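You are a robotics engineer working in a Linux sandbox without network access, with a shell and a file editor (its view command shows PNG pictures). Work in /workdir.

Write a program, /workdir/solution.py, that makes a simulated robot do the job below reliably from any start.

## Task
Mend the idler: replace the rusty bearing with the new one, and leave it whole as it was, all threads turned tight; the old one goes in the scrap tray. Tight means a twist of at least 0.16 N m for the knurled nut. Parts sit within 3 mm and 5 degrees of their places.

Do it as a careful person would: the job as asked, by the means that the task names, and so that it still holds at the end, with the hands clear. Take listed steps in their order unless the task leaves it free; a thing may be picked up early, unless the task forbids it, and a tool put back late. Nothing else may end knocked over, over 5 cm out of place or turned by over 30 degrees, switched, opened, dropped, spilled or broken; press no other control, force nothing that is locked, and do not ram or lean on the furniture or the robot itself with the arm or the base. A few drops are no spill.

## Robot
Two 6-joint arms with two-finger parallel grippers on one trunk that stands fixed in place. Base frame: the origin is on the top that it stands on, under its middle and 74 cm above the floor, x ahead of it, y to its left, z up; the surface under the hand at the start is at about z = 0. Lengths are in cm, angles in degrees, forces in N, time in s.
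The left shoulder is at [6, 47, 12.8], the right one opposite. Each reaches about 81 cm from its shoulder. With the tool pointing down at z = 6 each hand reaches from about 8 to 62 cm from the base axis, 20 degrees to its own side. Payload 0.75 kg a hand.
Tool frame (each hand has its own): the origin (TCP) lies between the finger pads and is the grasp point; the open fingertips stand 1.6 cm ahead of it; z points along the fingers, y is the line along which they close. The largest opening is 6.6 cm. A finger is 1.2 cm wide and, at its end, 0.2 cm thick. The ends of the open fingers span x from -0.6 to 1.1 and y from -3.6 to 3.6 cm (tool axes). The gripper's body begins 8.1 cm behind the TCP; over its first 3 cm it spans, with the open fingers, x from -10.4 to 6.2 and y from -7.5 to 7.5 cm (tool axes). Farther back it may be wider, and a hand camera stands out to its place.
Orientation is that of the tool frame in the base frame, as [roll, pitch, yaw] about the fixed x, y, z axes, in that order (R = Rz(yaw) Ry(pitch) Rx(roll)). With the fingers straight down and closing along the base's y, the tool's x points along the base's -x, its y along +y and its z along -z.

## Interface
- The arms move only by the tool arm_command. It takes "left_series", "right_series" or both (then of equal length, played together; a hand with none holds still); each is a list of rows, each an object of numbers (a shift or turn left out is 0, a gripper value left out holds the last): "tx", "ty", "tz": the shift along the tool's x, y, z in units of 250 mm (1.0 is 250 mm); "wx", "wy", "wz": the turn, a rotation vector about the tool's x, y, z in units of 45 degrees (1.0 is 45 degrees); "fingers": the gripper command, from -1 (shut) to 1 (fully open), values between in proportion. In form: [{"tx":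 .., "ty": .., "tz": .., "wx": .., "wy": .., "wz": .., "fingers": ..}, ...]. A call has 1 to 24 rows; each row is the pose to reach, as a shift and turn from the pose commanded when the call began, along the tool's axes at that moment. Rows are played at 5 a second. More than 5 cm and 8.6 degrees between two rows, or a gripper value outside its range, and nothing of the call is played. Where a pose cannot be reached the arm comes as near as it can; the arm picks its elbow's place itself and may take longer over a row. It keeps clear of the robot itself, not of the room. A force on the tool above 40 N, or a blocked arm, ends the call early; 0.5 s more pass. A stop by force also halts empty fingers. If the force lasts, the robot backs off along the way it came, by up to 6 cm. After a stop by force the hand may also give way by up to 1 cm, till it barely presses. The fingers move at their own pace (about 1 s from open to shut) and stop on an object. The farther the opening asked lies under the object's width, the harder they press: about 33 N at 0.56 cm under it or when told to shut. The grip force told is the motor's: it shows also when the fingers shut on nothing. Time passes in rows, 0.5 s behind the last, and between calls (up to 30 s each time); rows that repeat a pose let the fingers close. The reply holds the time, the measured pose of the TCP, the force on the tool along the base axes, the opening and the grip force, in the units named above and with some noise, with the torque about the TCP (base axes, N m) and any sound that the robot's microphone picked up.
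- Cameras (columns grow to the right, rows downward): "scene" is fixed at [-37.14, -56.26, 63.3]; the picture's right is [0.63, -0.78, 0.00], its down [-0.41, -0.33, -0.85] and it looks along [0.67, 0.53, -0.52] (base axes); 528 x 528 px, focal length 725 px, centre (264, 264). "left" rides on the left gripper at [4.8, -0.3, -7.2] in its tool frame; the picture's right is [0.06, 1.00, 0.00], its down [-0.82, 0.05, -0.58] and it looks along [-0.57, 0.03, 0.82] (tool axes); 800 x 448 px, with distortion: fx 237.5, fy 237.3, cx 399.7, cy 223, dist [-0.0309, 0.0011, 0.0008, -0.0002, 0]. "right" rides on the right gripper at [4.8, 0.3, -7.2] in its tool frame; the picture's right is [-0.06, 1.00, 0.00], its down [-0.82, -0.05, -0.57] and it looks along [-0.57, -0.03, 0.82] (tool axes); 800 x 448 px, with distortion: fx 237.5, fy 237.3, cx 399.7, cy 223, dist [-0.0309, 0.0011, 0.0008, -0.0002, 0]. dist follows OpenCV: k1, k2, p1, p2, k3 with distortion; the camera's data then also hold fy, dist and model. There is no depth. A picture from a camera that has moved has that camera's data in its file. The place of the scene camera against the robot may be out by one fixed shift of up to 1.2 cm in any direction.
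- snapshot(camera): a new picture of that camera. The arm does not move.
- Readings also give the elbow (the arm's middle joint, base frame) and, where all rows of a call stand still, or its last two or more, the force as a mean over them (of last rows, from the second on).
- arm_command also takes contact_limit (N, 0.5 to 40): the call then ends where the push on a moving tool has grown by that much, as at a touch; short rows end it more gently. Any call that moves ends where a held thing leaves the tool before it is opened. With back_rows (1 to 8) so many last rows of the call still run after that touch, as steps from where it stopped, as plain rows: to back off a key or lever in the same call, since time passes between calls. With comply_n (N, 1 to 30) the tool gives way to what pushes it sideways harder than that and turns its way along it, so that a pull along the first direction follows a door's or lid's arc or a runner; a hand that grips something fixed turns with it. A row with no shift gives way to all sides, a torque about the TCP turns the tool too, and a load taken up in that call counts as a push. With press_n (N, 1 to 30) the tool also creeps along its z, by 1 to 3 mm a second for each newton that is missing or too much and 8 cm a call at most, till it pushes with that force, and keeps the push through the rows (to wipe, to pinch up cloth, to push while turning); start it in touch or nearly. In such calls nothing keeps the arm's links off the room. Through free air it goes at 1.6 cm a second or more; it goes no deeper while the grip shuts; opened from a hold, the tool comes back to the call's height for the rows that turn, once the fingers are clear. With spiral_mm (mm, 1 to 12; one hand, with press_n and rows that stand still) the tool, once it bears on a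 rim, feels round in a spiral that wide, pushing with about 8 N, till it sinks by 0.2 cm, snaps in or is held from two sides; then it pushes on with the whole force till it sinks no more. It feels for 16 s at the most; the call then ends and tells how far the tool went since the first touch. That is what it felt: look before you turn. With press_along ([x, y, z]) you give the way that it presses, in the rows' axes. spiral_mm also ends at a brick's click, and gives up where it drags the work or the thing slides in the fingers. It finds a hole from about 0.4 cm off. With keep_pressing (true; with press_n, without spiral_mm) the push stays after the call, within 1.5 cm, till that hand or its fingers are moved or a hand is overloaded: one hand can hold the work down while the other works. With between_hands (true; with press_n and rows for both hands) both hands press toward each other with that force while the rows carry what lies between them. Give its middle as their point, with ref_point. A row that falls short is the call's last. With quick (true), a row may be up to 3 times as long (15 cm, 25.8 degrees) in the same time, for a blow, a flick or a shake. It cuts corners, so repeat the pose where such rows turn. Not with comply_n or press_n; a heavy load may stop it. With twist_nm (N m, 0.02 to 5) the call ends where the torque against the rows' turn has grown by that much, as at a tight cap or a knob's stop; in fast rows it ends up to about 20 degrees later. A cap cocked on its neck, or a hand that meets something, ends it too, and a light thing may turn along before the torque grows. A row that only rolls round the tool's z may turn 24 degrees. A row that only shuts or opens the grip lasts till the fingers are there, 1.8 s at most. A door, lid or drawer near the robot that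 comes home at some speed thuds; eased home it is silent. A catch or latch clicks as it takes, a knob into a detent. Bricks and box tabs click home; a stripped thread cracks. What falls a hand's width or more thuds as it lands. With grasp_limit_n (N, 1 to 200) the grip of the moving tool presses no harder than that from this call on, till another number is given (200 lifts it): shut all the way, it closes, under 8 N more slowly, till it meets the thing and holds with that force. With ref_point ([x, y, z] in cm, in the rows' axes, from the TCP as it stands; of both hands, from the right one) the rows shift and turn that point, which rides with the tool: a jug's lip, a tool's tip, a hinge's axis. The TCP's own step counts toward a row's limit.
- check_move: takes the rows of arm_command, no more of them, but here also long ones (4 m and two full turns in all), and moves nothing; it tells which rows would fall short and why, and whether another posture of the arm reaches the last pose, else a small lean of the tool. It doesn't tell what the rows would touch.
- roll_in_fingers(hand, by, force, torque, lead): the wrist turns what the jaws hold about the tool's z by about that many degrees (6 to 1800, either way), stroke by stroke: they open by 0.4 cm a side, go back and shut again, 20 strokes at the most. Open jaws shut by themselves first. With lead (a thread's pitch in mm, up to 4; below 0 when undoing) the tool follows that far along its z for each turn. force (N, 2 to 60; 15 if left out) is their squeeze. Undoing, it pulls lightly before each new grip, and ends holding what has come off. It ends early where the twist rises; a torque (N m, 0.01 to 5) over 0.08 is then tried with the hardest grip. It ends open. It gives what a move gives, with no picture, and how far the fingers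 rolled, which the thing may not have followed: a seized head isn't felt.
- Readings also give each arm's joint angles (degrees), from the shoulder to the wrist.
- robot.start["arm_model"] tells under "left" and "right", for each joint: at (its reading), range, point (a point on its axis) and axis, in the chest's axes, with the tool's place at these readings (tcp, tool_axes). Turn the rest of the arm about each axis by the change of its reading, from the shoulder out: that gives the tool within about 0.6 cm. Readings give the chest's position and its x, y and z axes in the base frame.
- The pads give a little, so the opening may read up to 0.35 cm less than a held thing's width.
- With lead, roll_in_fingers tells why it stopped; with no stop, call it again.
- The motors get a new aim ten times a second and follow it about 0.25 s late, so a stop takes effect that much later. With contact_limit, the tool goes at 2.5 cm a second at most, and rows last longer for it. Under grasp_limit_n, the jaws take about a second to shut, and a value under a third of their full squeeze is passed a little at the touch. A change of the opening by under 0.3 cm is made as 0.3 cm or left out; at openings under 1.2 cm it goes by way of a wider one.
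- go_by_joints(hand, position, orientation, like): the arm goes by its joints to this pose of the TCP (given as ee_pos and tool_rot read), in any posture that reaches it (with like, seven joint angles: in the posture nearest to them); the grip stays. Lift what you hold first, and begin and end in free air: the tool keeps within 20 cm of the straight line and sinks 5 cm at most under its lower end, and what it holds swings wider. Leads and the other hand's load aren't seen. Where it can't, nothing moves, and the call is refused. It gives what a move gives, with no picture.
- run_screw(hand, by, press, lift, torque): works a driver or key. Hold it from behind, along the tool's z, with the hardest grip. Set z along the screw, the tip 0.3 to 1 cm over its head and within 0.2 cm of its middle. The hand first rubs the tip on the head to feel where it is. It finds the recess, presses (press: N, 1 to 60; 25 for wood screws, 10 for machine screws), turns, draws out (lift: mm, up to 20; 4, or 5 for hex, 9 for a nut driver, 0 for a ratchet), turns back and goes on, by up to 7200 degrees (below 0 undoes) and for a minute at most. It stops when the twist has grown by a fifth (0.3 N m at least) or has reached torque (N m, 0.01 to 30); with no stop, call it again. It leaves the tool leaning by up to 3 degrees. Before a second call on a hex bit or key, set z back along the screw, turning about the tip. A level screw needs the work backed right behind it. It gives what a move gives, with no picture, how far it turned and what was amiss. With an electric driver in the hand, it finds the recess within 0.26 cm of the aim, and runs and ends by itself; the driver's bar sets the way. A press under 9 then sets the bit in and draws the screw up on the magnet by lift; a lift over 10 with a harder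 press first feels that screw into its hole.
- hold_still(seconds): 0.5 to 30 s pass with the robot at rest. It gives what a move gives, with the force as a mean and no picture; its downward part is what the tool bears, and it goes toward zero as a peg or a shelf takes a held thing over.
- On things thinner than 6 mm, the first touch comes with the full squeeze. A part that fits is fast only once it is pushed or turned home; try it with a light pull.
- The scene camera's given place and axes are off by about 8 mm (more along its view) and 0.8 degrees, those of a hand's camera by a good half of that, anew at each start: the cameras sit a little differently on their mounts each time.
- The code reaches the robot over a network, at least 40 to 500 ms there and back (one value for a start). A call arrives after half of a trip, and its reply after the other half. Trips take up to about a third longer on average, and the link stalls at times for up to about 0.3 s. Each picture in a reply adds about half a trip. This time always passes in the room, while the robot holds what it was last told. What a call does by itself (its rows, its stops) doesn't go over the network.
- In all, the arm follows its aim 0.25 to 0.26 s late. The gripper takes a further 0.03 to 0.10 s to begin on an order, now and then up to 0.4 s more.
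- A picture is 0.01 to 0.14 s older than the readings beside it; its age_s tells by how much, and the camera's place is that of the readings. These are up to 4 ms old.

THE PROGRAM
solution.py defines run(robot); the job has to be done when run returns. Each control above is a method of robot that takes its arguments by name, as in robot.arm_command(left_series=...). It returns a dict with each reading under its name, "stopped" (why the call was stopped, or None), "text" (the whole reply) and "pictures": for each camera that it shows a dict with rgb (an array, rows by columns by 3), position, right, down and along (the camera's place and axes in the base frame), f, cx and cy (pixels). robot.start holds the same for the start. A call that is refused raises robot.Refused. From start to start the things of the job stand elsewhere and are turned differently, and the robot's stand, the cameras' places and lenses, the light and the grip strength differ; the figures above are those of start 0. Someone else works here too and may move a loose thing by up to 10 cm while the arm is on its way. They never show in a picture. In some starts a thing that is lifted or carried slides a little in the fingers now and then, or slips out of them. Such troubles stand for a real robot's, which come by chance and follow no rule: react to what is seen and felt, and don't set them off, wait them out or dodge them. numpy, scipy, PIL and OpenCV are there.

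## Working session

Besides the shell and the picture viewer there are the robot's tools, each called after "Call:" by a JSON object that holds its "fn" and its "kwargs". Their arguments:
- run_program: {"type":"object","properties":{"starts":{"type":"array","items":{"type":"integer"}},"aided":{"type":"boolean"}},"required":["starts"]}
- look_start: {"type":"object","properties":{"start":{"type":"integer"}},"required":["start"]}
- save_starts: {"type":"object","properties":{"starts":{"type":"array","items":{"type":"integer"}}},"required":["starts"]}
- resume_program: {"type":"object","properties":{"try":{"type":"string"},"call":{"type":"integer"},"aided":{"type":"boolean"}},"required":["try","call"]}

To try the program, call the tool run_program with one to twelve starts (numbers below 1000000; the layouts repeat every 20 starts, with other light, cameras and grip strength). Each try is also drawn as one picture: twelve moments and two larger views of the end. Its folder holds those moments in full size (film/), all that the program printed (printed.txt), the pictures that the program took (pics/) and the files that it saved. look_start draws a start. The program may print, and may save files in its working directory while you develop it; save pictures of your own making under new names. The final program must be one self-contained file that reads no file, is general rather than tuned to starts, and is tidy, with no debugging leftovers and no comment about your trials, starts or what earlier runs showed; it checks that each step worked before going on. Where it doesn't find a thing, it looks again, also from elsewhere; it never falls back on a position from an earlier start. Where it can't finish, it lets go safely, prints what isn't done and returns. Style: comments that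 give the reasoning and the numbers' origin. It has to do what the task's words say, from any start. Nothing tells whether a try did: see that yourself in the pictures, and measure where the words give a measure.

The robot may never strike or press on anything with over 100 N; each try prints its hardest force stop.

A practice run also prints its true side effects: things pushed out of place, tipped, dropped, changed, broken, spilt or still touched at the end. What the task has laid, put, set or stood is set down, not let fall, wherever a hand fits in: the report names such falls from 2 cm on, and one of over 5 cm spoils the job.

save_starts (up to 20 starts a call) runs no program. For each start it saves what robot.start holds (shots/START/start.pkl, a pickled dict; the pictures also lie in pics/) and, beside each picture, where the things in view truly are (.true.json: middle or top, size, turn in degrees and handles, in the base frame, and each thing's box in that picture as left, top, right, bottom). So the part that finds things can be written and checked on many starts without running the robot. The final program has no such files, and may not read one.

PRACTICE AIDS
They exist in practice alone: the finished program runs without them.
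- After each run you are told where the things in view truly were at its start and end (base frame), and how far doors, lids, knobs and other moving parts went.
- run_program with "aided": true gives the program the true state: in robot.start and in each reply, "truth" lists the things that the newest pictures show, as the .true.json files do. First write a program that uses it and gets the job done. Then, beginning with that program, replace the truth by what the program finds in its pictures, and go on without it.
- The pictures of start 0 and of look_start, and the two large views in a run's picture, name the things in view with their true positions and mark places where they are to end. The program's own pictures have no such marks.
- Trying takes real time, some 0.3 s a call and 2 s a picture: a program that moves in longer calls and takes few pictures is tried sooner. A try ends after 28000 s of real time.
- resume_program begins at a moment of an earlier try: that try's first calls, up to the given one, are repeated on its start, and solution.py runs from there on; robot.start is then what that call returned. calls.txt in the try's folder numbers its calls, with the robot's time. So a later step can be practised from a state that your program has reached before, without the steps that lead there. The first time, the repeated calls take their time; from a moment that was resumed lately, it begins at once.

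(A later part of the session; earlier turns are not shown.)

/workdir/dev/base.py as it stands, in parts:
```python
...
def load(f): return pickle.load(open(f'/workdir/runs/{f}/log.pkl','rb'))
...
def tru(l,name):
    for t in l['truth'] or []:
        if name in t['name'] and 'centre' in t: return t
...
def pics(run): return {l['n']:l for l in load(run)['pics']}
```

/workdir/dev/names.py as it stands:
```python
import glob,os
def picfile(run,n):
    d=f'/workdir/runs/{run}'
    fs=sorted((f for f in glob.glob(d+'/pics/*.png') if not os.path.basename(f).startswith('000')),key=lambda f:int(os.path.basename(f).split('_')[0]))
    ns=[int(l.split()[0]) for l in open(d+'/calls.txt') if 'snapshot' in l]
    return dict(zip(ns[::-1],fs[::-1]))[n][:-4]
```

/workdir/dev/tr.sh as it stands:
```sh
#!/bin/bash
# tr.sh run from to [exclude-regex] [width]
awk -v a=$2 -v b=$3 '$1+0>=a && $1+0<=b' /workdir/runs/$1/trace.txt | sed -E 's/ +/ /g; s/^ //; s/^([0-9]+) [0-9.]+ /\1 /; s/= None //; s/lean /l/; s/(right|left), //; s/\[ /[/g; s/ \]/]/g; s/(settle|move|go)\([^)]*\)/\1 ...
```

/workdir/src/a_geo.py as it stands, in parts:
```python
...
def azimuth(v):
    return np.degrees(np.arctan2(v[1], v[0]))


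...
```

```bash
cd /workdir && cat src/b_vis.py
```

```text
# ---------------------------------------------------------------- the things
# Sizes were measured with the hand cameras. A part's frame lies in the middle of
# its underside. `rings` are its sharp circular edges as (radius, height), `solid`
# the cylinders (radius, from, to) that can hide them, `grip` the height of the
# fingertips when it is held, `width` the opening read then, and `seat` the height
# of its underside on the shaft.

Part = namedtuple('Part', 'name rings solid grip width seat colour')
NUT = Part('nut', ((1.365, 1.53), (.405, 1.53)), ((1.365, .5, 1.53),), .6, 2.55, 10.1, 'grey')
NEW = Part('new bearing', ((1.48, 1.1), (.62, 1.1)), ((1.48, 0, 1.1),), .25, 2.85, 2.8, 'grey')
OLD = NEW._replace(name='rusty bearing', colour='red')
# The pulley's hub is as wide as the washer above it, so one grip takes both, with the bush between.
STACK = Part('pulley', ((4.41, 1.42), (3.635, 2.87), (2.81, 4.12), (1.605, 6.17)),
             ((4.41, 0, 1.42), (3.635, 1.42, 2.87), (2.81, 2.87, 4.12), (1.605, 4.12, 6.17)), 4.35, 3.28, 3.9, 'grey')

PLATE, BOARD, TRAY = (8., 5.2, 1.65), (7., 5., .9), (6., 4.5, 2.6)  # half length, half width, top
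PEG, TRAY_FLOOR = (.6, 1.5), .4  # radius and top of the peg in the board's middle
PLATE_FOOT = .38  # the plate's sides end this far above the table
PLATE_HOLES = [(a * 6.2, b * 3.4) for a in (-1, 1) for b in (-1, 1)]
SHAFT = [(2.2, 1.65, 2.8), (.6, 2.8, 10.9)]
SHAFT_STEP, STUD_TOP = 9.8, 10.9

# Outline of the +y finger's end as the hand camera sees it, in tool axes with the
# jaws shut, and the middle of the fingertips, which is the point that is steered.
FINGER = np.array([[1.37, 1.64, -1.44], [.89, .01, 1.56], [-.11, -.01, 1.40], [-1.21, .30, -1.48]])
TIP = np.array([.38, 0, 1.5])


# -------------------------------------------------------------------- vision
# In this section M is always the pose of the thing in the camera's frame.

class Picture:
    """A picture with its lens. Colours are judged against the table's wood,
    which takes out the camera's colour cast and the light's strength."""

    def __init__(self, data):
        self.image = data['rgb'].astype(np.float32)
        U, _, Vt = np.linalg.svd(np.array([data['right'], data['down'], data['along']], float).T)
        self.told = pose(U @ Vt, data['position'])
        self.focal = np.array([data['f'], data.get('fy', data['f'])])
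        self.centre = np.array([data['cx'], data['cy']])
        self.distortion = np.array(data.get('dist', np.zeros(5)), float)
        self.blind = np.zeros(self.image.shape[:2], np.uint8)
        some = self.image[::3, ::3].reshape(-1, 3) + 1
        red, yellow = np.log(some[:, 0] / some[:, 1]), np.log(some[:, 1] / some[:, 2])
        wooden = (yellow > .35) & (yellow < 1) & (red > .05) & (red < .45) & (some[:, 0] > 70)
        self.wood = np.median(some[wooden], 0) if wooden.sum() > 50 else np.array([150., 120, 75])

    def tones(self, rgb):
        """Brightness, redness and yellowness as logarithms; wood has 0 for each."""
        L = np.log((np.maximum(rgb, 0) + 3) / (self.wood + 3))
        return L[..., 1], L[..., 0] - L[..., 1], L[..., 1] - L[..., 2]

    def project(self, P):
        z = np.maximum(P[..., 2], 1e-3)
        x, y = P[..., 0] / z, P[..., 1] / z
        k1, k2, p1, p2, k3 = self.distortion
        r2 = np.minimum(x * x + y * y, 6)
        g = 1 + r2 * (k1 + r2 * (k2 + r2 * k3))
        return np.stack([x * g + 2 * p1 * x * y + p2 * (r2 + 2 * x * x),
                         y * g + 2 * p2 * x * y + p1 * (r2 + 2 * y * y)], -1) * self.focal + self.centre

    def sample(self, uv):
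        uv = uv.astype(np.float32)
        return cv2.remap(self.image, uv[..., 0], uv[..., 1], cv2.INTER_CUBIC, borderMode=cv2.BORDER_REPLICATE)

    def shows(self, uv, margin=4):
        """Which of these pixels lie in the picture and not behind the fingers."""
        rows, columns = self.blind.shape
        u, v = np.clip(uv[..., 0], 0, columns - 1), np.clip(uv[..., 1], 0, rows - 1)
        return ((u > margin) & (u < columns - 1 - margin) & (v > margin) & (v < rows - 1 - margin)
                & (self.blind[v.astype(int), u.astype(int)] == 0))

    def blank_fingers(self, mount, opening):
        for sign in (-1, 1):
            outline = np.vstack([[1.9, 3.3, -4.3], FINGER, [-2.1, .5, -4.]])
            uv = self.project(carry(inv(mount), (outline + [0, opening / 2, 0]) * [1, sign, 1]))
            edge = self.centre[0] + sign * 900
            cv2.fillPoly(self.blind, [np.int32(np.r_[uv, [[uv[-1, 0], 600], [edge, 600], [edge, uv[0, 1]]]])], 1)
        self.blind = cv2.dilate(self.blind, np.ones((7, 7), np.uint8))

    def plan(self, M, z, half, cell):
        """The plane at height z of frame M seen from above: its tones, which cells
        the picture shows, and the cells' coordinates along either axis."""
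        grid = np.arange(-half, half + cell / 2, cell)
        X, Y = np.meshgrid(grid, grid)
        P = carry(M, np.stack([X, Y, np.full_like(X, z)], -1))
        uv = self.project(P)
        seen = self.shows(uv, 1) & (P[..., 2] > .3 * norm(P, axis=-1))
        return self.tones(cv2.GaussianBlur(self.sample(uv), (0, 0), .8)), seen, grid


def painted(tones, colour):
    """Which pixels have this colour; each limit lies midway between neighbours."""
    bright, red, yellow = tones
    green = (.5 * yellow - red > .14) & (bright > -1.5)
    if colour == 'green':
        return green
    if colour == 'red':
        return (red > .3) & (bright > -2.3)
    if colour == 'grey':
        return (yellow < -.22) & (red < .1) & (bright > -1.4) & ~green
    warm = (red > -.12) & (red < .25) & (yellow > -.15)
    if colour == 'brown':
        return warm & (red > .03) & (bright < -.35)
    return warm & (bright > -.9)


def blurred(mask, kernel):
    """The share of the kernel that the mask fills, for every place."""
    kernel = kernel.astype(np.float32)
    return cv2.filter2D(mask.astype(np.float32), -1, kernel / kernel.sum(), borderType=cv2.BORDER_CONSTANT)


def find_slab(picture, M, size, colour, half, yaws, cell=.25):
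    """Place and yaw, in frame M, of a coloured oblong with wood round it, and a
    score that is 1 where all of that is seen."""
    length, width, top = size
    tones, seen, grid = picture.plan(M, top, half, cell)
    own = seen & painted(tones, colour)
    sign = own * 1. - (seen & painted(tones, 'wood') & ~own)
    X, Y = np.meshgrid(*[cell * np.arange(-(11 // cell), 11 // cell + 1)] * 2)
    best = -np.inf, None
    for yaw in yaws:
        u, v = np.abs(np.tensordot(rz(yaw)[:2, :2].T, [X, Y], 1))
        inner = (u < length) & (v < width)
        rim = (u < length + 1.2) & (v < width + 1.2) & ~inner
        score = .7 * blurred(sign, inner) - .3 * blurred(sign, rim)
        i, j = np.unravel_index(score.argmax(), score.shape)
        if score[i, j] > best[0]:
            best = score[i, j], pose(rz(yaw), [grid[j], grid[i], 0])
    return best[::-1]


def circle(radius, z, count, middle=(0, 0)):
    """Points and tangents of a level circle."""
    a = np.arange(count) * 2 * np.pi / count
    c, s, flat = np.cos(a), np.sin(a), np.zeros(count)
    return np.c_[middle[0] + radius * c, middle[1] + radius * s, flat + z], np.c_[-s, c, flat]


def hidden(P, eye, cylinders, grow=0.):
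    """Which points the cylinders round the z axis hide from the eye."""
    d = eye - P
    d[np.abs(d[:, 2]) < 1e-9, 2] = 1e-9
    nearest = -(P[:, :2] * d[:, :2]).sum(1) / np.maximum((d[:, :2] ** 2).sum(1), 1e-9)
    out = np.zeros(len(P), bool)
    for radius, low, high in cylinders:
        ends = np.sort([(low + .01 - P[:, 2]) / d[:, 2], (high - .01 - P[:, 2]) / d[:, 2]], 0).clip(0, 1)
        t = np.clip(nearest, *ends)
        out |= (ends[1] > ends[0]) & (norm(P[:, :2] + t[:, None] * d[:, :2], axis=1) < radius + grow - .002)
    return out


def across(picture, M, P, tangents):
    """Pixels of edge points, and the edge's normal there."""
    uv = picture.project(carry(M, P))
    t = picture.project(carry(M, P + .01 * tangents)) - uv
    return uv, np.c_[-t[:, 1], t[:, 0]] / (norm(t, axis=1)[:, None] + 1e-12)


def find_edges(picture, M, P, tangents, span, strength):
    """Looks `span` pixels to either side of each edge point for the peak of
    strength(colours, their slope). Gives its pixel, the normal and its height."""
    uv, n = across(picture, M, P, tangents)
    s = np.arange(-span - 4, span + 4.01, .5)
    line, along = uv[:, None] + s[None, :, None] * n[:, None], n[:, None, ::-1] * [1, -1]
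    colours = sum(picture.sample(line + k * along) for k in (-.8, 0, .8)) / 3
    g = strength(colours, 2 * gaussian_filter1d(colours, 1.2, axis=1, order=1))
    peak = (g >= np.roll(g, 1, 1)) & (g >= np.roll(g, -1, 1)) & (np.abs(s) <= span)
    k = np.where(peak, g * np.exp(-.5 * (s / (1.2 * span)) ** 2), -1e9).argmax(1).clip(1, len(s) - 2)
    i = np.arange(len(P))
    a, b, c = g[i, k - 1], g[i, k], g[i, k + 1]
    offset = s[k] + .5 * np.clip(.5 * (a - c) / np.minimum(a - 2 * b + c, -1e-6), -.5, .5)
    return uv + offset[:, None] * n, n, b * peak[i, k]


def brighter(colours, slope):
    return slope[..., 0]


def any_change(colours, slope):
    return norm(slope, axis=2) / (norm(colours.mean(1), axis=1)[:, None] + 25)


def align(picture, M, P, pixels, normals, span, guess, weight):
    """Robust least squares: the pose that brings the points P onto the edges found,
    held toward `guess` by `weight`. Also the misses and the pose's information."""
    def misses(M):
        return ((picture.project(carry(M, P)) - pixels) * normals).sum(1)

    for _ in range(4):
        r = misses(M)
        J = np.array([(misses(M @ step) - r) / 1e-3 for step in SMALL_STEPS]).T
        w = 1 / max(span / 4, .6) ** 2 / (1 + (r / max(span / 6, .3)) ** 2)
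        information = J.T @ (J * w[:, None])
        M = M @ twist(-np.linalg.solve(information + weight, J.T @ (w * r) + weight @ gap(guess, M)))
    return M, np.abs(misses(M)), information


SMALL_STEPS = [twist(e * 1e-3) for e in np.eye(6)]


def within(*spread):
    return np.diag(1 / np.array(spread, float) ** 2)


def fit_plate(picture, M, guess, weight, spans, cylinders):
    """Fits the bracket's outline and its four holes. Gives the pose, its
    information, and whether enough of the outline was found."""
    def green_to_wood(colours, slope):
        _, red, yellow = picture.tones(gaussian_filter1d(colours, 1.5, axis=1))
        fits = (np.roll(red, 6, 1) < -.17) & (np.roll(red, -5, 1) > -.12) & (np.roll(yellow, -5, 1) > -.15)
        return slope[..., 0] * fits

    def clear(P, grow):
        return ~hidden(P, eye, cylinders, grow) & picture.shows(picture.project(carry(M, P)))

    for span in spans:
        eye, P, tangents = inv(M)[:3, 3], [], []
        for k in range(4):
            out, half = PLATE[k % 2], PLATE[1 - k % 2]
            normal, along = rz(90 * k).T[:2]
            # A side that faces the camera meets the wood at its foot.
            z = PLATE_FOOT if eye @ normal > out else PLATE[2]
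            s = np.arange(.4 - half, half - .39, .3)
            P.append(normal * out + s[:, None] * along + [0, 0, z])
            tangents.append(np.tile(along, (len(s), 1)))
        P, tangents = np.vstack(P), np.vstack(tangents)
        due = clear(P, .25)
        if due.sum() < 25:
            return M, None, False
        pixels, normals, strength = find_edges(picture, M, P[due], tangents[due], span, green_to_wood)
        good = (strength > 3) & picture.shows(pixels)
        found = [(P[due][good], pixels[good], normals[good])]
        for hole in PLATE_HOLES if span <= 3 else ():
            P, tangents = circle(.44, PLATE[2], 8, hole)
            if clear(P, .15).all():
                pixels, normals, strength = find_edges(picture, M, P, tangents, 1.5, lambda c, slope: slope[..., 1])
                if strength.min() > 5:
                    found.append((P, pixels, normals))
        M, miss, information = align(picture, M, *map(np.vstack, zip(*found)), span, guess, weight)
    return M, information, (miss[:good.sum()] < .6).sum() >= max(25, .6 * due.sum())


def outline(picture, M, part):
    """The points of a part's rings that can be seen, with their tangents. Rings seen
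    nearly edge-on are left out, as any straight edge would fit them."""
    P, tangents = map(np.vstack, zip(*(circle(r, z, int(16 + 20 * min(r, 2))) for r, z in part.rings)))
    eye = inv(M)[:3, 3]
    seen = (~hidden(P, eye, part.solid) & picture.shows(picture.project(carry(M, P)))
            & (eye[2] - P[:, 2] > .35 * norm(eye - P, axis=1)))
    return P[seen], tangents[seen]


def fit_part(picture, part, guess, spread, search=0.):
    """Fits a part's rings, first trying level shifts of up to `search` cm.
    Gives the pose and the share of the visible rings that lies on edges."""
    M = guess
    P, tangents = outline(picture, M, part)
    if len(P) < 25:
        return M, 0.
    if search:
        pixel = norm(M[:3, 3]) / picture.focal[0]
        grid = np.arange(-search, search + pixel, max(1.5 * pixel, search / 20))
        shifts = np.array([[x, y, 0] for x in grid for y in grid])
        n, uv = across(picture, M, P, tangents)[1], picture.project(carry(M, P + shifts[:, None]))
        a, b = picture.sample(uv + 1.5 * n), picture.sample(uv - 1.5 * n)
        score = np.minimum(norm(a - b, axis=2) / (norm(a + b, axis=2) + 50), .15).mean(1)
        M = M @ pose(None, shifts[score.argmax()])
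    for span in (4, 2.5, 1.5):
        P, tangents = outline(picture, M, part)
        if len(P) < 25:
            return M, 0.
        pixels, normals, strength = find_edges(picture, M, P, tangents, span, any_change)
        good = strength > .04
        M, miss, _ = align(picture, M, P[good], pixels[good], normals[good], span, guess, within(*spread))
    return M, np.exp(-.5 * (miss / .45) ** 2).sum() / len(P)


def find_blobs(picture, M, part, half, cell=.25):
    """Places in frame M where a disc of the part's colour stands out, best first."""
    radius, _, top = part.solid[0]
    tones, seen, grid = picture.plan(M, top, half, cell)
    mask = seen & painted(tones, part.colour)
    r = np.hypot(*np.meshgrid(*[cell * np.arange(-((radius + 1.5) // cell), (radius + 1.5) // cell + 1)] * 2))
    score = blurred(mask, (r < radius) & (r > .4 * radius)) - blurred(mask, (r > radius + .4) & (r < radius + 1.3))
    peaks = np.argwhere((score == cv2.dilate(score, np.ones((9, 9)))) & (score > .25))
    return [np.array([grid[j], grid[i], 0]) for i, j in sorted(peaks, key=lambda p: -score[tuple(p)])[:6]]


def fit_fingers(picture, mount, opening):
    """Corrects the camera's place on the gripper from the fingers' outline, dark
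    against the table. Gives None where the outline isn't clear."""
    P, tangents = [], []
    for sign in (-1, 1):
        V = (FINGER + [0, opening / 2, 0]) * [1, sign, 1]
        for k, stretch in enumerate(((.35, .92, 16), (.2, .8, 8), (.08, .8, 16))):
            d = V[k + 1] - V[k]
            P.append(V[k] + np.linspace(*stretch)[:, None] * d)
            tangents.append(np.tile(sign * d / norm(d), (stretch[2], 1)))
    P, tangents, M = np.vstack(P), np.vstack(tangents), inv(mount)
    grid = np.arange(-1.5, 1.51, .15)
    shifts = np.array(np.meshgrid(grid, grid, grid[::2])).reshape(3, -1).T
    n, uv = across(picture, M, P, tangents)[1], picture.project(carry(M, P)[None] + shifts[:, None])
    a, b = picture.sample(uv + 3 * n)[..., 0], picture.sample(uv - 3 * n)[..., 0]
    M = pose(None, shifts[np.clip((a - b) / (a + b + 20), -.25, .25).mean(1).argmax()]) @ M
    for span in (5, 3, 2):
        pixels, normals, strength = find_edges(picture, M, P, tangents, span, brighter)
        good = strength > 4
        M, miss, _ = align(picture, M, P[good], pixels[good], normals[good], span, M, within(9, 9, 9, 1e-4, 1e-4, 1e-4))
    return inv(M) if (miss < .7).sum() > .72 * len(P) else None
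```

```bash
cd /workdir && cat dev/pm.py; ls runs/021_start11/pics | wc -l; python3 dev/pm.py tmp/a.png 3 3 300,130,520,330 021_start11:121 124 126 130 132 135 021_start3:398 021_start11:437 537 2>&1 | tail -3
```

```text
import sys,cv2,numpy as np,glob
# pm.py out scale cols box run:n ...
out,sc,cols,box=sys.argv[1],float(sys.argv[2]),int(sys.argv[3]),sys.argv[4]
ims=[]; exec(open('/workdir/dev/names.py').read())
for a in sys.argv[5:]:
    if ':' in a: run,a=a.split(':')
    im=cv2.imread(picfile(run,int(a))+'.png')
    if box!='-':
        x0,y0,x1,y1=map(int,box.split(',')); im=im[y0:y1,x0:x1]
    im=cv2.resize(im,None,fx=sc,fy=sc,interpolation=cv2.INTER_CUBIC if sc>=1 else cv2.INTER_AREA)
    cv2.putText(im,f"{run} {a}",(3,14),0,.45,(0,255,255),1); ims.append(im)
while len(ims)%cols: ims.append(ims[0]*0)
cv2.imwrite(out,np.vstack([np.hstack(ims[i:i+cols]) for i in range(0,len(ims),cols)]))
314
                  ~~~~~~~^^^^^^^^^^^^
  File "<string>", line 6, in picfile
KeyError: 124
```

```bash
cd /workdir && cat dev/names.py dev/base.py; python3 -c "
exec(open('/workdir/dev/base.py').read())
for r in ('021_start11','021_start3'):
    print([(p['n'],p['fn']) for p in load(r)['pics'] if 118<p['n']<140 or 392<p['n']<415])
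"
```

```text
import glob,os
def picfile(run,n):
    d=f'/workdir/runs/{run}'
    fs=sorted((f for f in glob.glob(d+'/pics/*.png') if not os.path.basename(f).startswith('000')),key=lambda f:int(os.path.basename(f).split('_')[0]))
    ns=[int(l.split()[0]) for l in open(d+'/calls.txt') if 'snapshot' in l]
    return dict(zip(ns[::-1],fs[::-1]))[n][:-4]
import pickle,sys,glob
exec(open('/workdir/src/a_geo.py').read()); exec(open('/workdir/src/b_vis.py').read())
np.set_printoptions(precision=2,suppress=True,linewidth=200)
def load(f): return pickle.load(open(f'/workdir/runs/{f}/log.pkl','rb'))
def pic_of(l):
    p=Picture(l['p'])
    if 'mount' in l: p.blank_fingers(l['mount'],l['open'])
    return p
def tru(l,name):
    for t in l['truth'] or []:
        if name in t['name'] and 'centre' in t: return t
def draw(p,M,part,half=60,sc=3,txt=''):
    P,_=outline(p,M,part); uv=p.project(carry(M,P)); c=p.project(carry(M,[[0,0,part.solid[-1][2]/2]]))[0]
    A=np.array([[sc,0,sc*(half-c[0])],[0,sc,sc*(half-c[1])]],float)
    im=cv2.warpAffine(np.uint8(p.image[...,::-1]).copy(),A,(int(2*half*sc),)*2,flags=cv2.INTER_CUBIC)
    for u in uv@A[:,:2].T+A[:,2]: cv2.circle(im,tuple(np.int32(u*16)),12,(0,255,0),-1,cv2.LINE_AA,4)
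    cv2.putText(im,txt,(3,14),0,.45,(0,255,255),1); return im
def montage(ims,cols,out):
    while len(ims)%cols: ims.append(ims[0]*0)
    cv2.imwrite(out,np.vstack([np.hstack(ims[i:i+cols]) for i in range(0,len(ims),cols)]))
import json; exec(open("/workdir/dev/names.py").read())
def logpic(run,l,mask=True):
    f=picfile(run,l["n"])
    d=json.load(open(f+'.json')); d['rgb']=cv2.imread(f+'.png')[...,::-1].copy(); p=Picture(d)
    if mask: p.blank_fingers(l['mount'],l['open'])
    return p
def pics(run): return {l['n']:l for l in load(run)['pics']}
[(121, 'view/search'), (123, 'view/examine'), (126, 'view/examine'), (128, 'pick/g'), (130, 'pick/g'), (132, 'pick/g'), (135, 'measure_held/g'), (137, 'measure_held/g'), (394, 'seat/<lambda>'), (397, 'view/search'), (399, 'view/examine'), (401, 'view/examine'), (403, 'pick/g'), (405, 'pick/g'), (407, 'pick/g'), (410, 'measure_held/g'), (413, 'approach/g')]
[(124, 'lay/g'), (127, 'approach/g'), (130, 'sight/grip_on_shaft'), (132, 'sight/grip_on_shaft'), (136, 'slide/g'), (138, 'slide/g'), (395, 'view/search'), (397, 'view/examine'), (400, 'view/examine'), (402, 'pick/g'), (406, 'pick/g'), (408, 'pick/g'), (411, 'measure_held/g'), (414, 'approach/g')]
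```

```bash
cd /workdir && python3 dev/pm.py tmp/a.png 2.2 4 310,90,490,300 021_start11:123 126 130 135 021_start3:397 400 406 411
```

```text
(no output)
```

View /workdir/tmp/a.png

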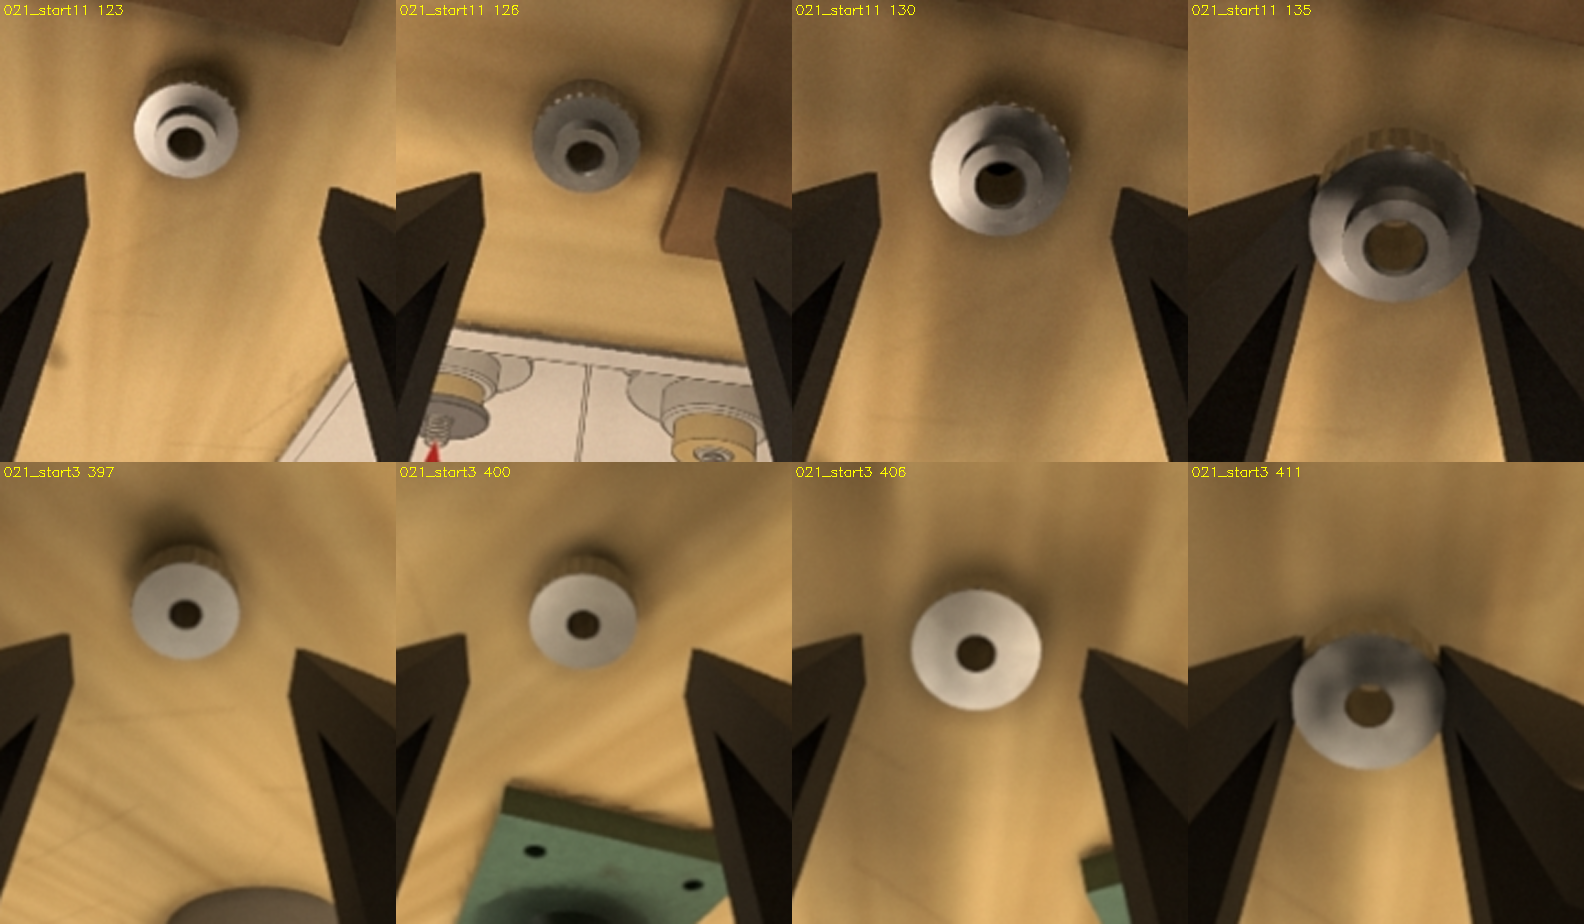

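```bash
cd /workdir && for s in 3 4 6 7 8 9 10; do echo "--- $s"; grep -B1 -E "nut_is_free" runs/021_start$s/trace.txt | sed -E 's/ +/ /g; s/lean.*part/part/' | grep -v '^--' | cut -c1-130; grep -E "height_on_shaft.*nut" runs/021_start$s/trace.txt | sed -E 's/^ *([0-9]+).*= ([0-9.]+|None).*/\1:\2/' | tr '\n' ' '; echo; done
```

```text
--- 3
 97 208.2 . tip [-0.06 -0.4 11.31] part [-0.12 -0. 10.79]/0.7 F [ 3.2 -14. 9.6]
 97 208.2 nut_is_free() = False tip [-0.06 -0.4 11.31] part [-0.12 -0. 10.79]/0.7 
 107 228.8 . tip [-0.01 -0.18 12.01] part [-0.04 0.11 11.43]/0.2 F [ 0.22 0.65 -8.36]
 107 228.8 nut_is_free() = True tip [-0.01 -0.18 12.01] part [-0.04 0.11 11.43]/0.2 
 439 812.0 . tip [ 0.12 -0.26 11.58] part [-0.14 0.09 10.84]/0.7 F [ 1.6 0.2 -0.2]
 439 812.0 nut_is_free() = False tip [ 0.12 -0.26 11.58] part [-0.14 0.09 10.84]/0.7 
51:10.11 60:10.21 65:10.32 74:10.46 82:10.57 93:10.68 102:10.79 444:10.72 454:10.61 462:10.49 470:10.38 478:10.27 487:10.17 495:10.07 504:10.11 
--- 4
 83 200.6 . tip [ 0. -0.41 11.4 ] part [-0.03 -0.1 10.81]/0.9 F [ 2.4 -14.4 9.4]
 83 200.6 nut_is_free() = False tip [ 0. -0.41 11.4 ] part [-0.03 -0.1 10.81]/0.9 
 93 222.4 . tip [ 0.02 -0.32 12.07] part [ 0. 0.02 11.46]/0.6 F [ 0.39 -0.08 -7.82]
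 93 222.4 nut_is_free() = True tip [ 0.02 -0.32 12.07] part [ 0. 0.02 11.46]/0.6 
 447 898.0 . tip [-0.14 0.25 11.33] part [-0.38 0.59 10.74]/2.1 F [ 2.1 -8.9 11.8]
 447 898.0 nut_is_free() = False tip [-0.14 0.25 11.33] part [-0.38 0.59 10.74]/2.1 
48:10.12 53:10.25 59:10.33 65:10.45 70:10.57 77:10.67 89:10.79 451:None 463:None 471:None 479:None 486:None 497:None 511:10.10 518:10.05 
--- 6
 91 201.2 . tip [ 0.06 -0.28 11.81] part [ 0.03 0.07 11.2 ]/0.3 F [ -5.21 17.63 -19.85]
 91 201.2 nut_is_free() = True tip [ 0.06 -0.28 11.81] part [ 0.03 0.07 11.2 ]/0.3 
 119 255.7 . tip [-0.05 -0.38 12.61] part [-0.08 -0.08 11.85]/0.6 F [ 0.11 1.7 -8.52]
 119 255.7 nut_is_free() = True tip [-0.05 -0.38 12.61] part [-0.08 -0.08 11.85]/0.6 
 466 883.3 . tip [ 0.25 -0.4 11.2 ] part [ 0.04 -0.09 10.68]/0.3 F [ 3.1 -10. 3.1]
 466 883.3 nut_is_free() = False tip [ 0.25 -0.4 11.2 ] part [ 0.04 -0.09 10.68]/0.3 
50:10.11 57:10.22 68:10.32 73:10.45 82:10.57 88:10.68 97:10.77 113:10.79 469:10.73 477:10.62 484:10.50 491:10.38 502:10.28 512:10.15 520:10.12 528:10.13 
--- 7
 87 191.7 . tip [-0.16 -0.19 11.81] part [-0.09 0.19 11.13]/1.0 F [ -1.61 3.54 -22.8 ]
 87 191.7 nut_is_free() = True tip [-0.16 -0.19 11.81] part [-0.09 0.19 11.13]/1.0 
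 113 242.4 . tip [ 0.02 -0.29 12.07] part [ 0.09 0.01 11.49]/0.3 F [ 1.08 -1.29 -9.19]
 113 242.4 nut_is_free() = True tip [ 0.02 -0.29 12.07] part [ 0.09 0.01 11.49]/0.3 
 465 864.6 . tip [-0. -0.48 12.58] part [-0.08 -0.13 11.9 ]/0.1 F [-0.94 -1.87 -9.14]
 465 864.6 nut_is_free() = True tip [-0. -0.48 12.58] part [-0.08 -0.13 11.9 ]/0.1 
 476 885.6 . tip [-0.03 -0.46 12.9 ] part [-0.11 -0.09 12.19]/0.3 F [-1.25 -1.71 -9.19]
 476 885.6 nut_is_free() = True tip [-0.03 -0.46 12.9 ] part [-0.11 -0.09 12.19]/0.3 
 490 910.9 . tip [ 0.21 -0.22 11.42] part [ 0.13 0.15 10.71]/0.5 F [ 0.4 -1.8 2.3]
 490 910.9 nut_is_free() = False tip [ 0.21 -0.22 11.42] part [ 0.13 0.15 10.71]/0.5 
53:10.09 58:10.22 63:10.32 68:10.44 76:10.53 81:10.66 92:10.70 106:10.78 495:10.66 502:10.57 513:10.43 524:10.35 536:10.24 545:10.11 553:10.12 563:10.12 
--- 8
 75 166.2 . tip [ 0.08 -0.27 11.47] part [-0.03 0.11 10.98]/0.8 F [ 2.5 -1.3 5.9]
 75 166.2 nut_is_free() = False tip [ 0.08 -0.27 11.47] part [-0.03 0.11 10.98]/0.8 
 81 180.2 . tip [ 0.03 -0.22 11.98] part [-0.05 0.06 11.52]/0.6 F [-0.71 0.3 -9.02]
 81 180.2 nut_is_free() = True tip [ 0.03 -0.22 11.98] part [-0.05 0.06 11.52]/0.6 
 389 674.2 . tip [-0.01 0.08 11.43] part [-0.2 0.28 10.81]/1.1 F [-1.8 -0.6 4.1]
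 389 674.2 nut_is_free() = False tip [-0.01 0.08 11.43] part [-0.2 0.28 10.81]/1.1 
46:10.12 51:10.23 56:10.36 61:10.45 66:10.57 71:10.70 78:10.81 393:10.73 400:10.63 409:10.51 418:10.40 425:10.28 433:10.17 440:10.11 449:10.07 
--- 9
 84 200.5 . tip [ 0.08 -0.02 11.51] part [-0. 0.19 10.79]/0.5 F [-2.7 2. -0.3]
 84 200.5 nut_is_free() = False tip [ 0.08 -0.02 11.51] part [-0. 0.19 10.79]/0.5 
 94 222.1 . tip [ 0.1 -0.27 12.09] part [-0.03 0.13 11.46]/0.7 F [ 0.16 0.86 -8.7 ]
 94 222.1 nut_is_free() = True tip [ 0.1 -0.27 12.09] part [-0.03 0.13 11.46]/0.7 
 415 855.8 . tip [ 0.34 -0.19 11.22] part [-0. 0.09 10.63]/0.5 F [ 2.7 -7.7 5. ]
 415 855.8 nut_is_free() = False tip [ 0.34 -0.19 11.22] part [-0. 0.09 10.63]/0.5 
47:10.08 53:10.20 58:10.31 63:10.41 69:10.53 76:10.65 89:10.76 420:10.72 427:10.58 437:10.51 445:10.37 452:10.27 460:10.16 470:10.10 479:10.11 
--- 10
 80 171.3 . tip [ 0.02 -0.29 11.4 ] part [-0.06 -0.01 10.91]/0.6 F [-0.4 -0.4 -0.5]
 80 171.3 nut_is_free() = False tip [ 0.02 -0.29 11.4 ] part [-0.06 -0.01 10.91]/0.6 
 87 187.0 . tip [ 0.14 -0.37 12.11] part [ 0.04 -0.07 11.56]/0.8 F [-0.26 -0.42 -7.35]
 87 187.0 nut_is_free() = True tip [ 0.14 -0.37 12.11] part [ 0.04 -0.07 11.56]/0.8 
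 413 707.6 . tip [ 0.24 -0.6 12.89] part [-0.01 -0.32 12.09]/2.0 F [-0.96 1.62 -8.37]
 413 707.6 nut_is_free() = True tip [ 0.24 -0.6 12.89] part [-0.01 -0.32 12.09]/2.0 
 434 738.8 . tip [ 0.35 0.02 11.55] part [ 0.09 0.33 10.74]/2.3 F [ 8. -12. 6.6]
 434 738.8 nut_is_free() = False tip [ 0.35 0.02 11.55] part [ 0.09 0.33 10.74]/2.3 
47:10.11 53:10.24 58:10.32 64:10.45 69:10.57 76:10.68 83:10.79 439:10.74 446:10.62 454:10.51 467:10.39 474:10.27 483:10.16 489:10.09 497:10.06 
```

```bash
cd /workdir && python3 dev/pm.py tmp/a.png 2.2 4 310,110,490,290 021_start4:451 479 511 518 412 162 021_start11:206 394 2>&1 | tail -1; dev/tr.sh 021_start4 226 245 "sighted|settle|refit" 140
```

```text
227 move tip [-8.54 4.51 0.36] l0.1 q5 -87 open 4.40 Mz -0.02 
229 grip(rusty bearing, 200) = True tip [-8.55 4.46 0.22] l0.3 q5 -87 open 2.86 Mz -0.01 
230 . tip [-8.56 4.44 2.15] l0.3 q5 -87 open 2.86 Mz 0.03 part [-8.51 4.43 1.98]/0.3 F [-0.8 -3. -9.2]
230 move tip [-8.56 4.44 2.15] l0.3 q5 -87 open 2.86 Mz 0.03 part [-8.51 4.43 1.98]/0.3 
231 TRUE rusty bearing [13.3, 9.6, 2.5] 0 0
231 measure_held(right) = True tip [-8.56 4.44 2.15] l0.3 q5 -87 open 2.86 Mz 0.03 part [-8.56 4.45 1.94]/0.7 held [-0.01 -0.01 0.21]/0.9
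231 < pick tip [-8.56 4.44 2.15] l0.3 q5 -87 open 2.86 Mz 0.03 part [-8.56 4.45 1.94]/0.7 
232 TROUBLE the rusty bearing slipped out of the right hand
232 STOPPED stopped in row 5 (right hand): the held thing left the tool; the commanded pose is now the measured one F [1.8, 5.0, 1.4]
237 move tip [-8.59 4.26 9.13] l3.0 q5 -88 open 4.71 Mz -0.03 
237 < recover tip [8.68 42.63 24.17] l0.5 q5 -0 open 4.67 Mz -0.03 
240 move tip [-8.97 -0.76 16.41] l4.6 q5 2 open 4.40 Mz 0.00 
240 go tip [-8.97 -0.76 16.41] l4.6 q5 2 open 4.40 Mz 0.00 
241 TRUE rusty bearing [13.3, 9.5, 0.6] 0 0
241 spot() = [13.93 9.26 0.32]/0.4 
241 < search = [13.93 9.26 0.32]/0.4 tip [-8.97 -0.76 16.41] l4.6 q5 2 open 4.40 Mz 0.00 
242 go tip [-9.83 3.17 5.67] l10.3 q5 53 open 4.40 Mz -0.03 
244 go tip [-9. 2.82 5.6] l10.2 q5 19 open 4.40 Mz -0.05 
245 < examine = [13.9 9.32 0.16]/0.0 tip [-9. 2.82 5.6] l10.2 q5 19 open 4.40 Mz -0.05 
```

View /workdir/tmp/a.png

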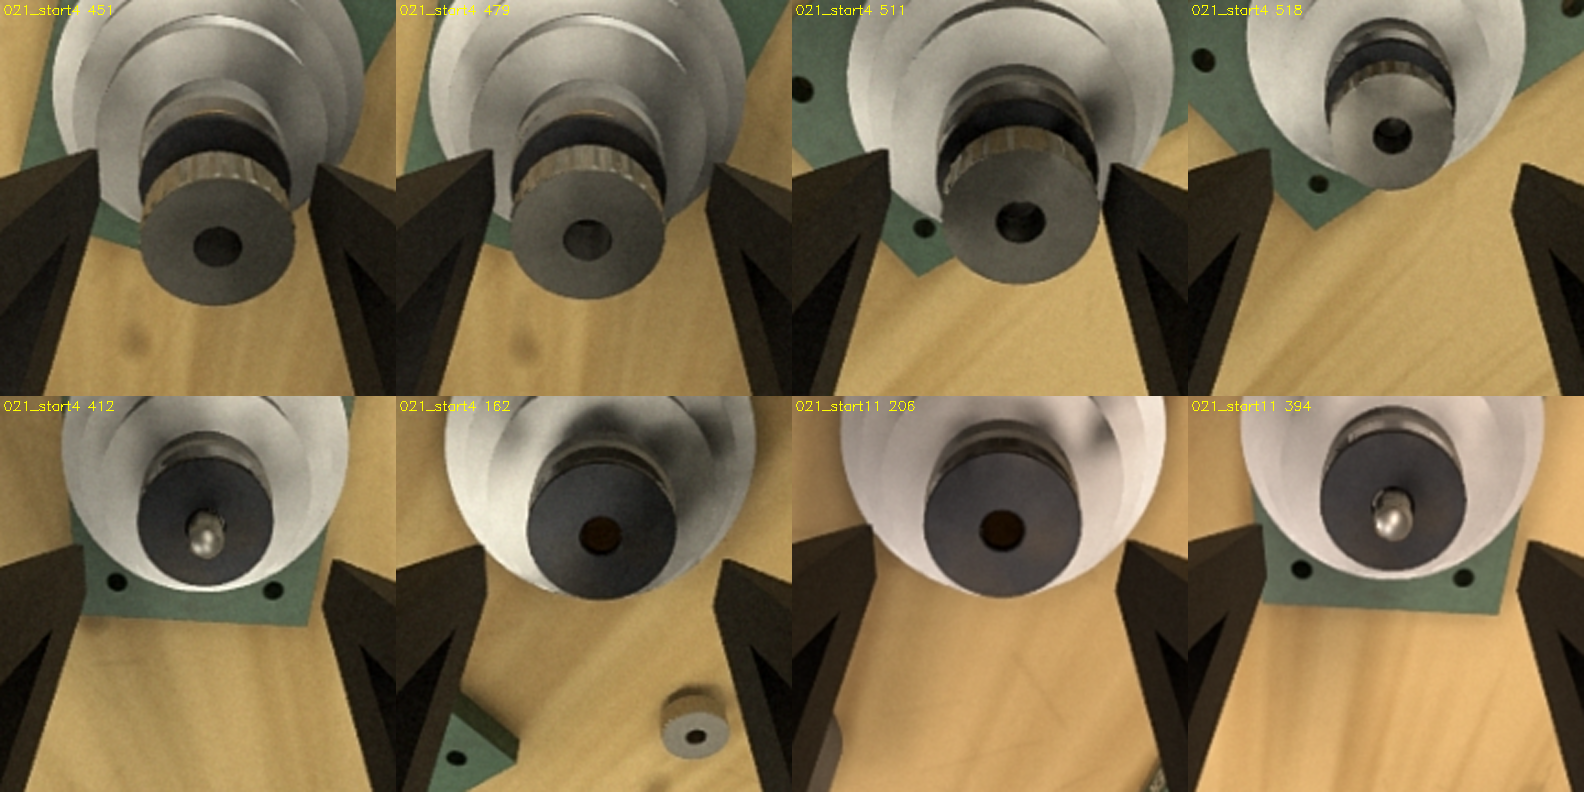

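```bash
cd /workdir && dev/tr.sh 021_start4 432 465 "settle|refit|new bear|step pul|washer|regrip" 150; python3 - <<'E'
exec(open('/workdir/dev/base.py').read())
L=pics('021_start4')
for n in L:
    if n>425:
        l=L[n]; t=tru(l,'bracket'); print(n,l['B'][:2,3],round(azimuth(l['B'][:2,0]),1),t and t['centre'],t and t['yaw'])
E
```

```text
432 . tip [-0.06 -0.44 11.69] l0.0 q5 -161 open 2.53 Mz 0.04 part [-0.07 -0.04 11.09]/0.1 F [0.8 -2.3 4.3]
432 move tip [-0.06 -0.44 11.69] l0.0 q5 -161 open 2.53 Mz 0.04 part [-0.07 -0.04 11.09]/0.1 
433 TRUE knurled nut [21.9, 5.2, 11.9] 0 63.0
433 sighted True shift [-0. 0.03 0.]
433 measure_held(pic) = True tip [-0.08 -0.43 11.69] l0.1 q5 -161 open 2.53 Mz 0.04 part [-0.1 -0.03 11.08]/0.3 held [-0.4 0.02 0.6]/0.2
434 . tip [-0.01 -0.41 11.66] l0.2 q5 -161 open 2.53 Mz -0.01 part [-0.02 -0.01 11.06]/0.5 F [3.4 -9.4 -2.9]
435 . tip [-0.03 -0.4 12.01] l0.4 q5 -161 open 2.53 Mz 0.01 part [-0.04 -0.01 11.4]/0.5 F [3.5 -8.8 -2.]
436 TRUE knurled nut [22.0, 5.2, 12.2] 1 63.0
436 sighted True shift [0.03 -0.03 0.]
436 measure_held(pic) = True tip [0. -0.38 12.01] l0.4 q5 -161 open 2.53 Mz 0.01 part [-0. 0.02 11.4]/0.5 held [-0.4 0.01 0.61]/0.4
436 < hover tip [0. -0.38 12.01] l0.4 q5 -161 open 2.53 Mz 0.01 part [-0. 0.02 11.4]/0.5 
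437 . tip [-0.02 -0.36 12.01] l0.6 q5 -161 open 2.53 Mz 0.00 part [-0.03 0.04 11.4]/0.2 F [-5. 12.6 -2.5]
438 . tip [-0.02 -0.37 11.78] l0.3 q5 -161 open 2.53 Mz -0.03 part [-0.04 0.04 11.17]/0.4 F [-4.4 15.9 -4.1]
439 . tip [-0.04 -0.32 11.61] l0.4 q5 -161 open 2.53 Mz -0.01 part [-0.05 0.08 11.]/0.1 F [4.9 -17.1 -0.2]
440 . tip [0.06 -0.3 11.64] l0.3 q5 -161 open 2.53 Mz 0.01 part [0.05 0.1 11.03]/0.1 F [-2.6 6.5 -0.6]
441 . tip [-0.01 -0.31 11.57] l0.4 q5 -161 open 2.48 Mz 0.02 part [-0.02 0.09 10.96]/0.1 F [-1.6 8.2 2.2]
442 . tip [-0.01 -0.27 11.42] l0.3 q5 -161 open 2.48 Mz 0.03 part [-0.03 0.13 10.81]/0.1 F [2. -5.9 14.5]
443 . tip [-0. -0.28 11.42] l0.3 q5 -161 open 2.47 Mz -0.05 part [-0.02 0.12 10.81]/0.1 F [-4.4 16.2 1.2]
444 . tip [-0.01 -0.28 11.42] l0.3 q5 -161 open 2.47 Mz -0.02 part [-0.03 0.12 10.81]/0.1 F [-3.5 13.5 3.5]
444 lower([21.32 4.11 10.71]/0.4, 0.10, 0.15) = True tip [-0.01 -0.28 11.42] l0.3 q5 -161 open 2.47 Mz -0.02 part [-0.03 0.12 10.81]/0.1 
445 . tip [0.11 -0.27 11.32] l0.5 q5 165 open 2.47 Mz 0.09 part [-0.13 0.05 10.71]/0.6 F [-6. 17.2 0.5]
445 roll(332, 15, twist_nm=0.12) = 326.11 tip [0.11 -0.27 11.32] l0.5 q5 165 open 2.47 Mz 0.09 part [-0.13 0.05 10.71]/0.6 
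446 . tip [-0.08 0.15 11.38] l1.6 q5 166 open 2.47 Mz -0.07 part [-0.32 0.49 10.78]/1.9 F [-5.17 16.9 -26.42]
447 . tip [-0.14 0.25 11.33] l1.8 q5 166 open 2.47 Mz -0.02 part [-0.38 0.59 10.74]/2.1 F [2.1 -8.9 11.8]
447 nut_is_free() = False tip [-0.14 0.25 11.33] l1.8 q5 166 open 2.47 Mz -0.02 part [-0.38 0.59 10.74]/2.1 
450 roll(-331.99) = -331.93 tip [-0. -0.25 11.12] l0.3 q5 -166 open 3.98 Mz -0.03 
451 TRUE idler bracket [21.7, 5.7, 5.5] 0 -102.0
451 TRUE knurled nut [21.7, 5.7, 11.5] 0 89.0
451 sighted True shift [-0. -0.36 -0.]
451 height_on_shaft(pic, nut, [10.75 10.45 11.05]) tip [0.36 -0.34 11.11] l0.3 q5 -166 open 3.98 Mz -0.03 
455 grip(nut, 18) = True tip [0.14 -0.36 11.36] l0.3 q5 -166 open 2.52 Mz -0.03 part [0.1 0.04 10.75]/0.3 
456 . tip [0.12 -0.37 11.27] l0.4 q5 -166 open 2.52 Mz 0.05 part [0.09 -0.01 10.65]/0.1 F [3.1 -11.2 14.8]
457 . tip [0.43 -0.16 11.] l0.2 q5 166 open 2.52 Mz 0.05 part [0.23 0.15 10.39]/0.1 F [1.8 -1. 2.9]
457 roll(332, 20, twist_nm=0.10) = 331.32 tip [0.43 -0.16 11.] l0.2 q5 166 open 2.52 Mz 0.05 part [0.23 0.15 10.39]/0.1 
457 spin_nut(1, twist_nm=0.10) = True tip [0.43 -0.16 11.] l0.2 q5 166 open 2.52 Mz 0.05 part [0.23 0.15 10.39]/0.1 
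462 roll(-332.03) = -331.71 tip [0.09 -0.54 11.27] l1.3 q5 -166 open 4.01 Mz -0.05 
463 TRUE idler bracket [21.7, 5.6, 5.5] 0 -102.0
463 TRUE knurled nut [21.7, 5.6, 11.4] 0 127.0
463 sighted True shift [0. -0. 0.01]
463 height_on_shaft(pic, nut, [10.63 10.33 10.93]) tip [0.09 -0.54 11.28] l1.3 q5 -166 open 4.01 Mz -0.05 
465 grip(nut, 18) = True tip [0.13 -0.17 11.27] l0.5 q5 -166 open 2.52 Mz -0.05 part [0.1 0.2 10.65]/0.3 
428 [21.33  4.5 ] 76.1 [22.0, 5.2, 5.5] -102.0
431 [21.3   4.52] 76.2 [22.0, 5.2, 5.5] -102.0
433 [21.32  4.52] 76.3 [22.0, 5.2, 5.5] -102.0
436 [21.3  4.5] 76.2 [22.0, 5.2, 5.5] -102.0
451 [21.03  4.56] 76.8 [21.7, 5.7, 5.5] -102.0
463 [21.02  4.56] 76.6 [21.7, 5.6, 5.5] -102.0
471 [21.02  4.56] 76.7 [21.7, 5.6, 5.5] -102.0
479 [21.03  4.56] 76.8 [21.7, 5.6, 5.5] -102.0
486 [21.02  4.56] 76.7 [21.7, 5.6, 5.5] -102.0
497 [21.02  4.56] 76.8 [21.7, 5.6, 5.5] -102.0
511 [21.1   4.85] 76.7 [21.7, 5.6, 5.5] -102.0
518 [21.17  4.88] 77.2 [21.8, 5.7, 5.5] -101.0
```

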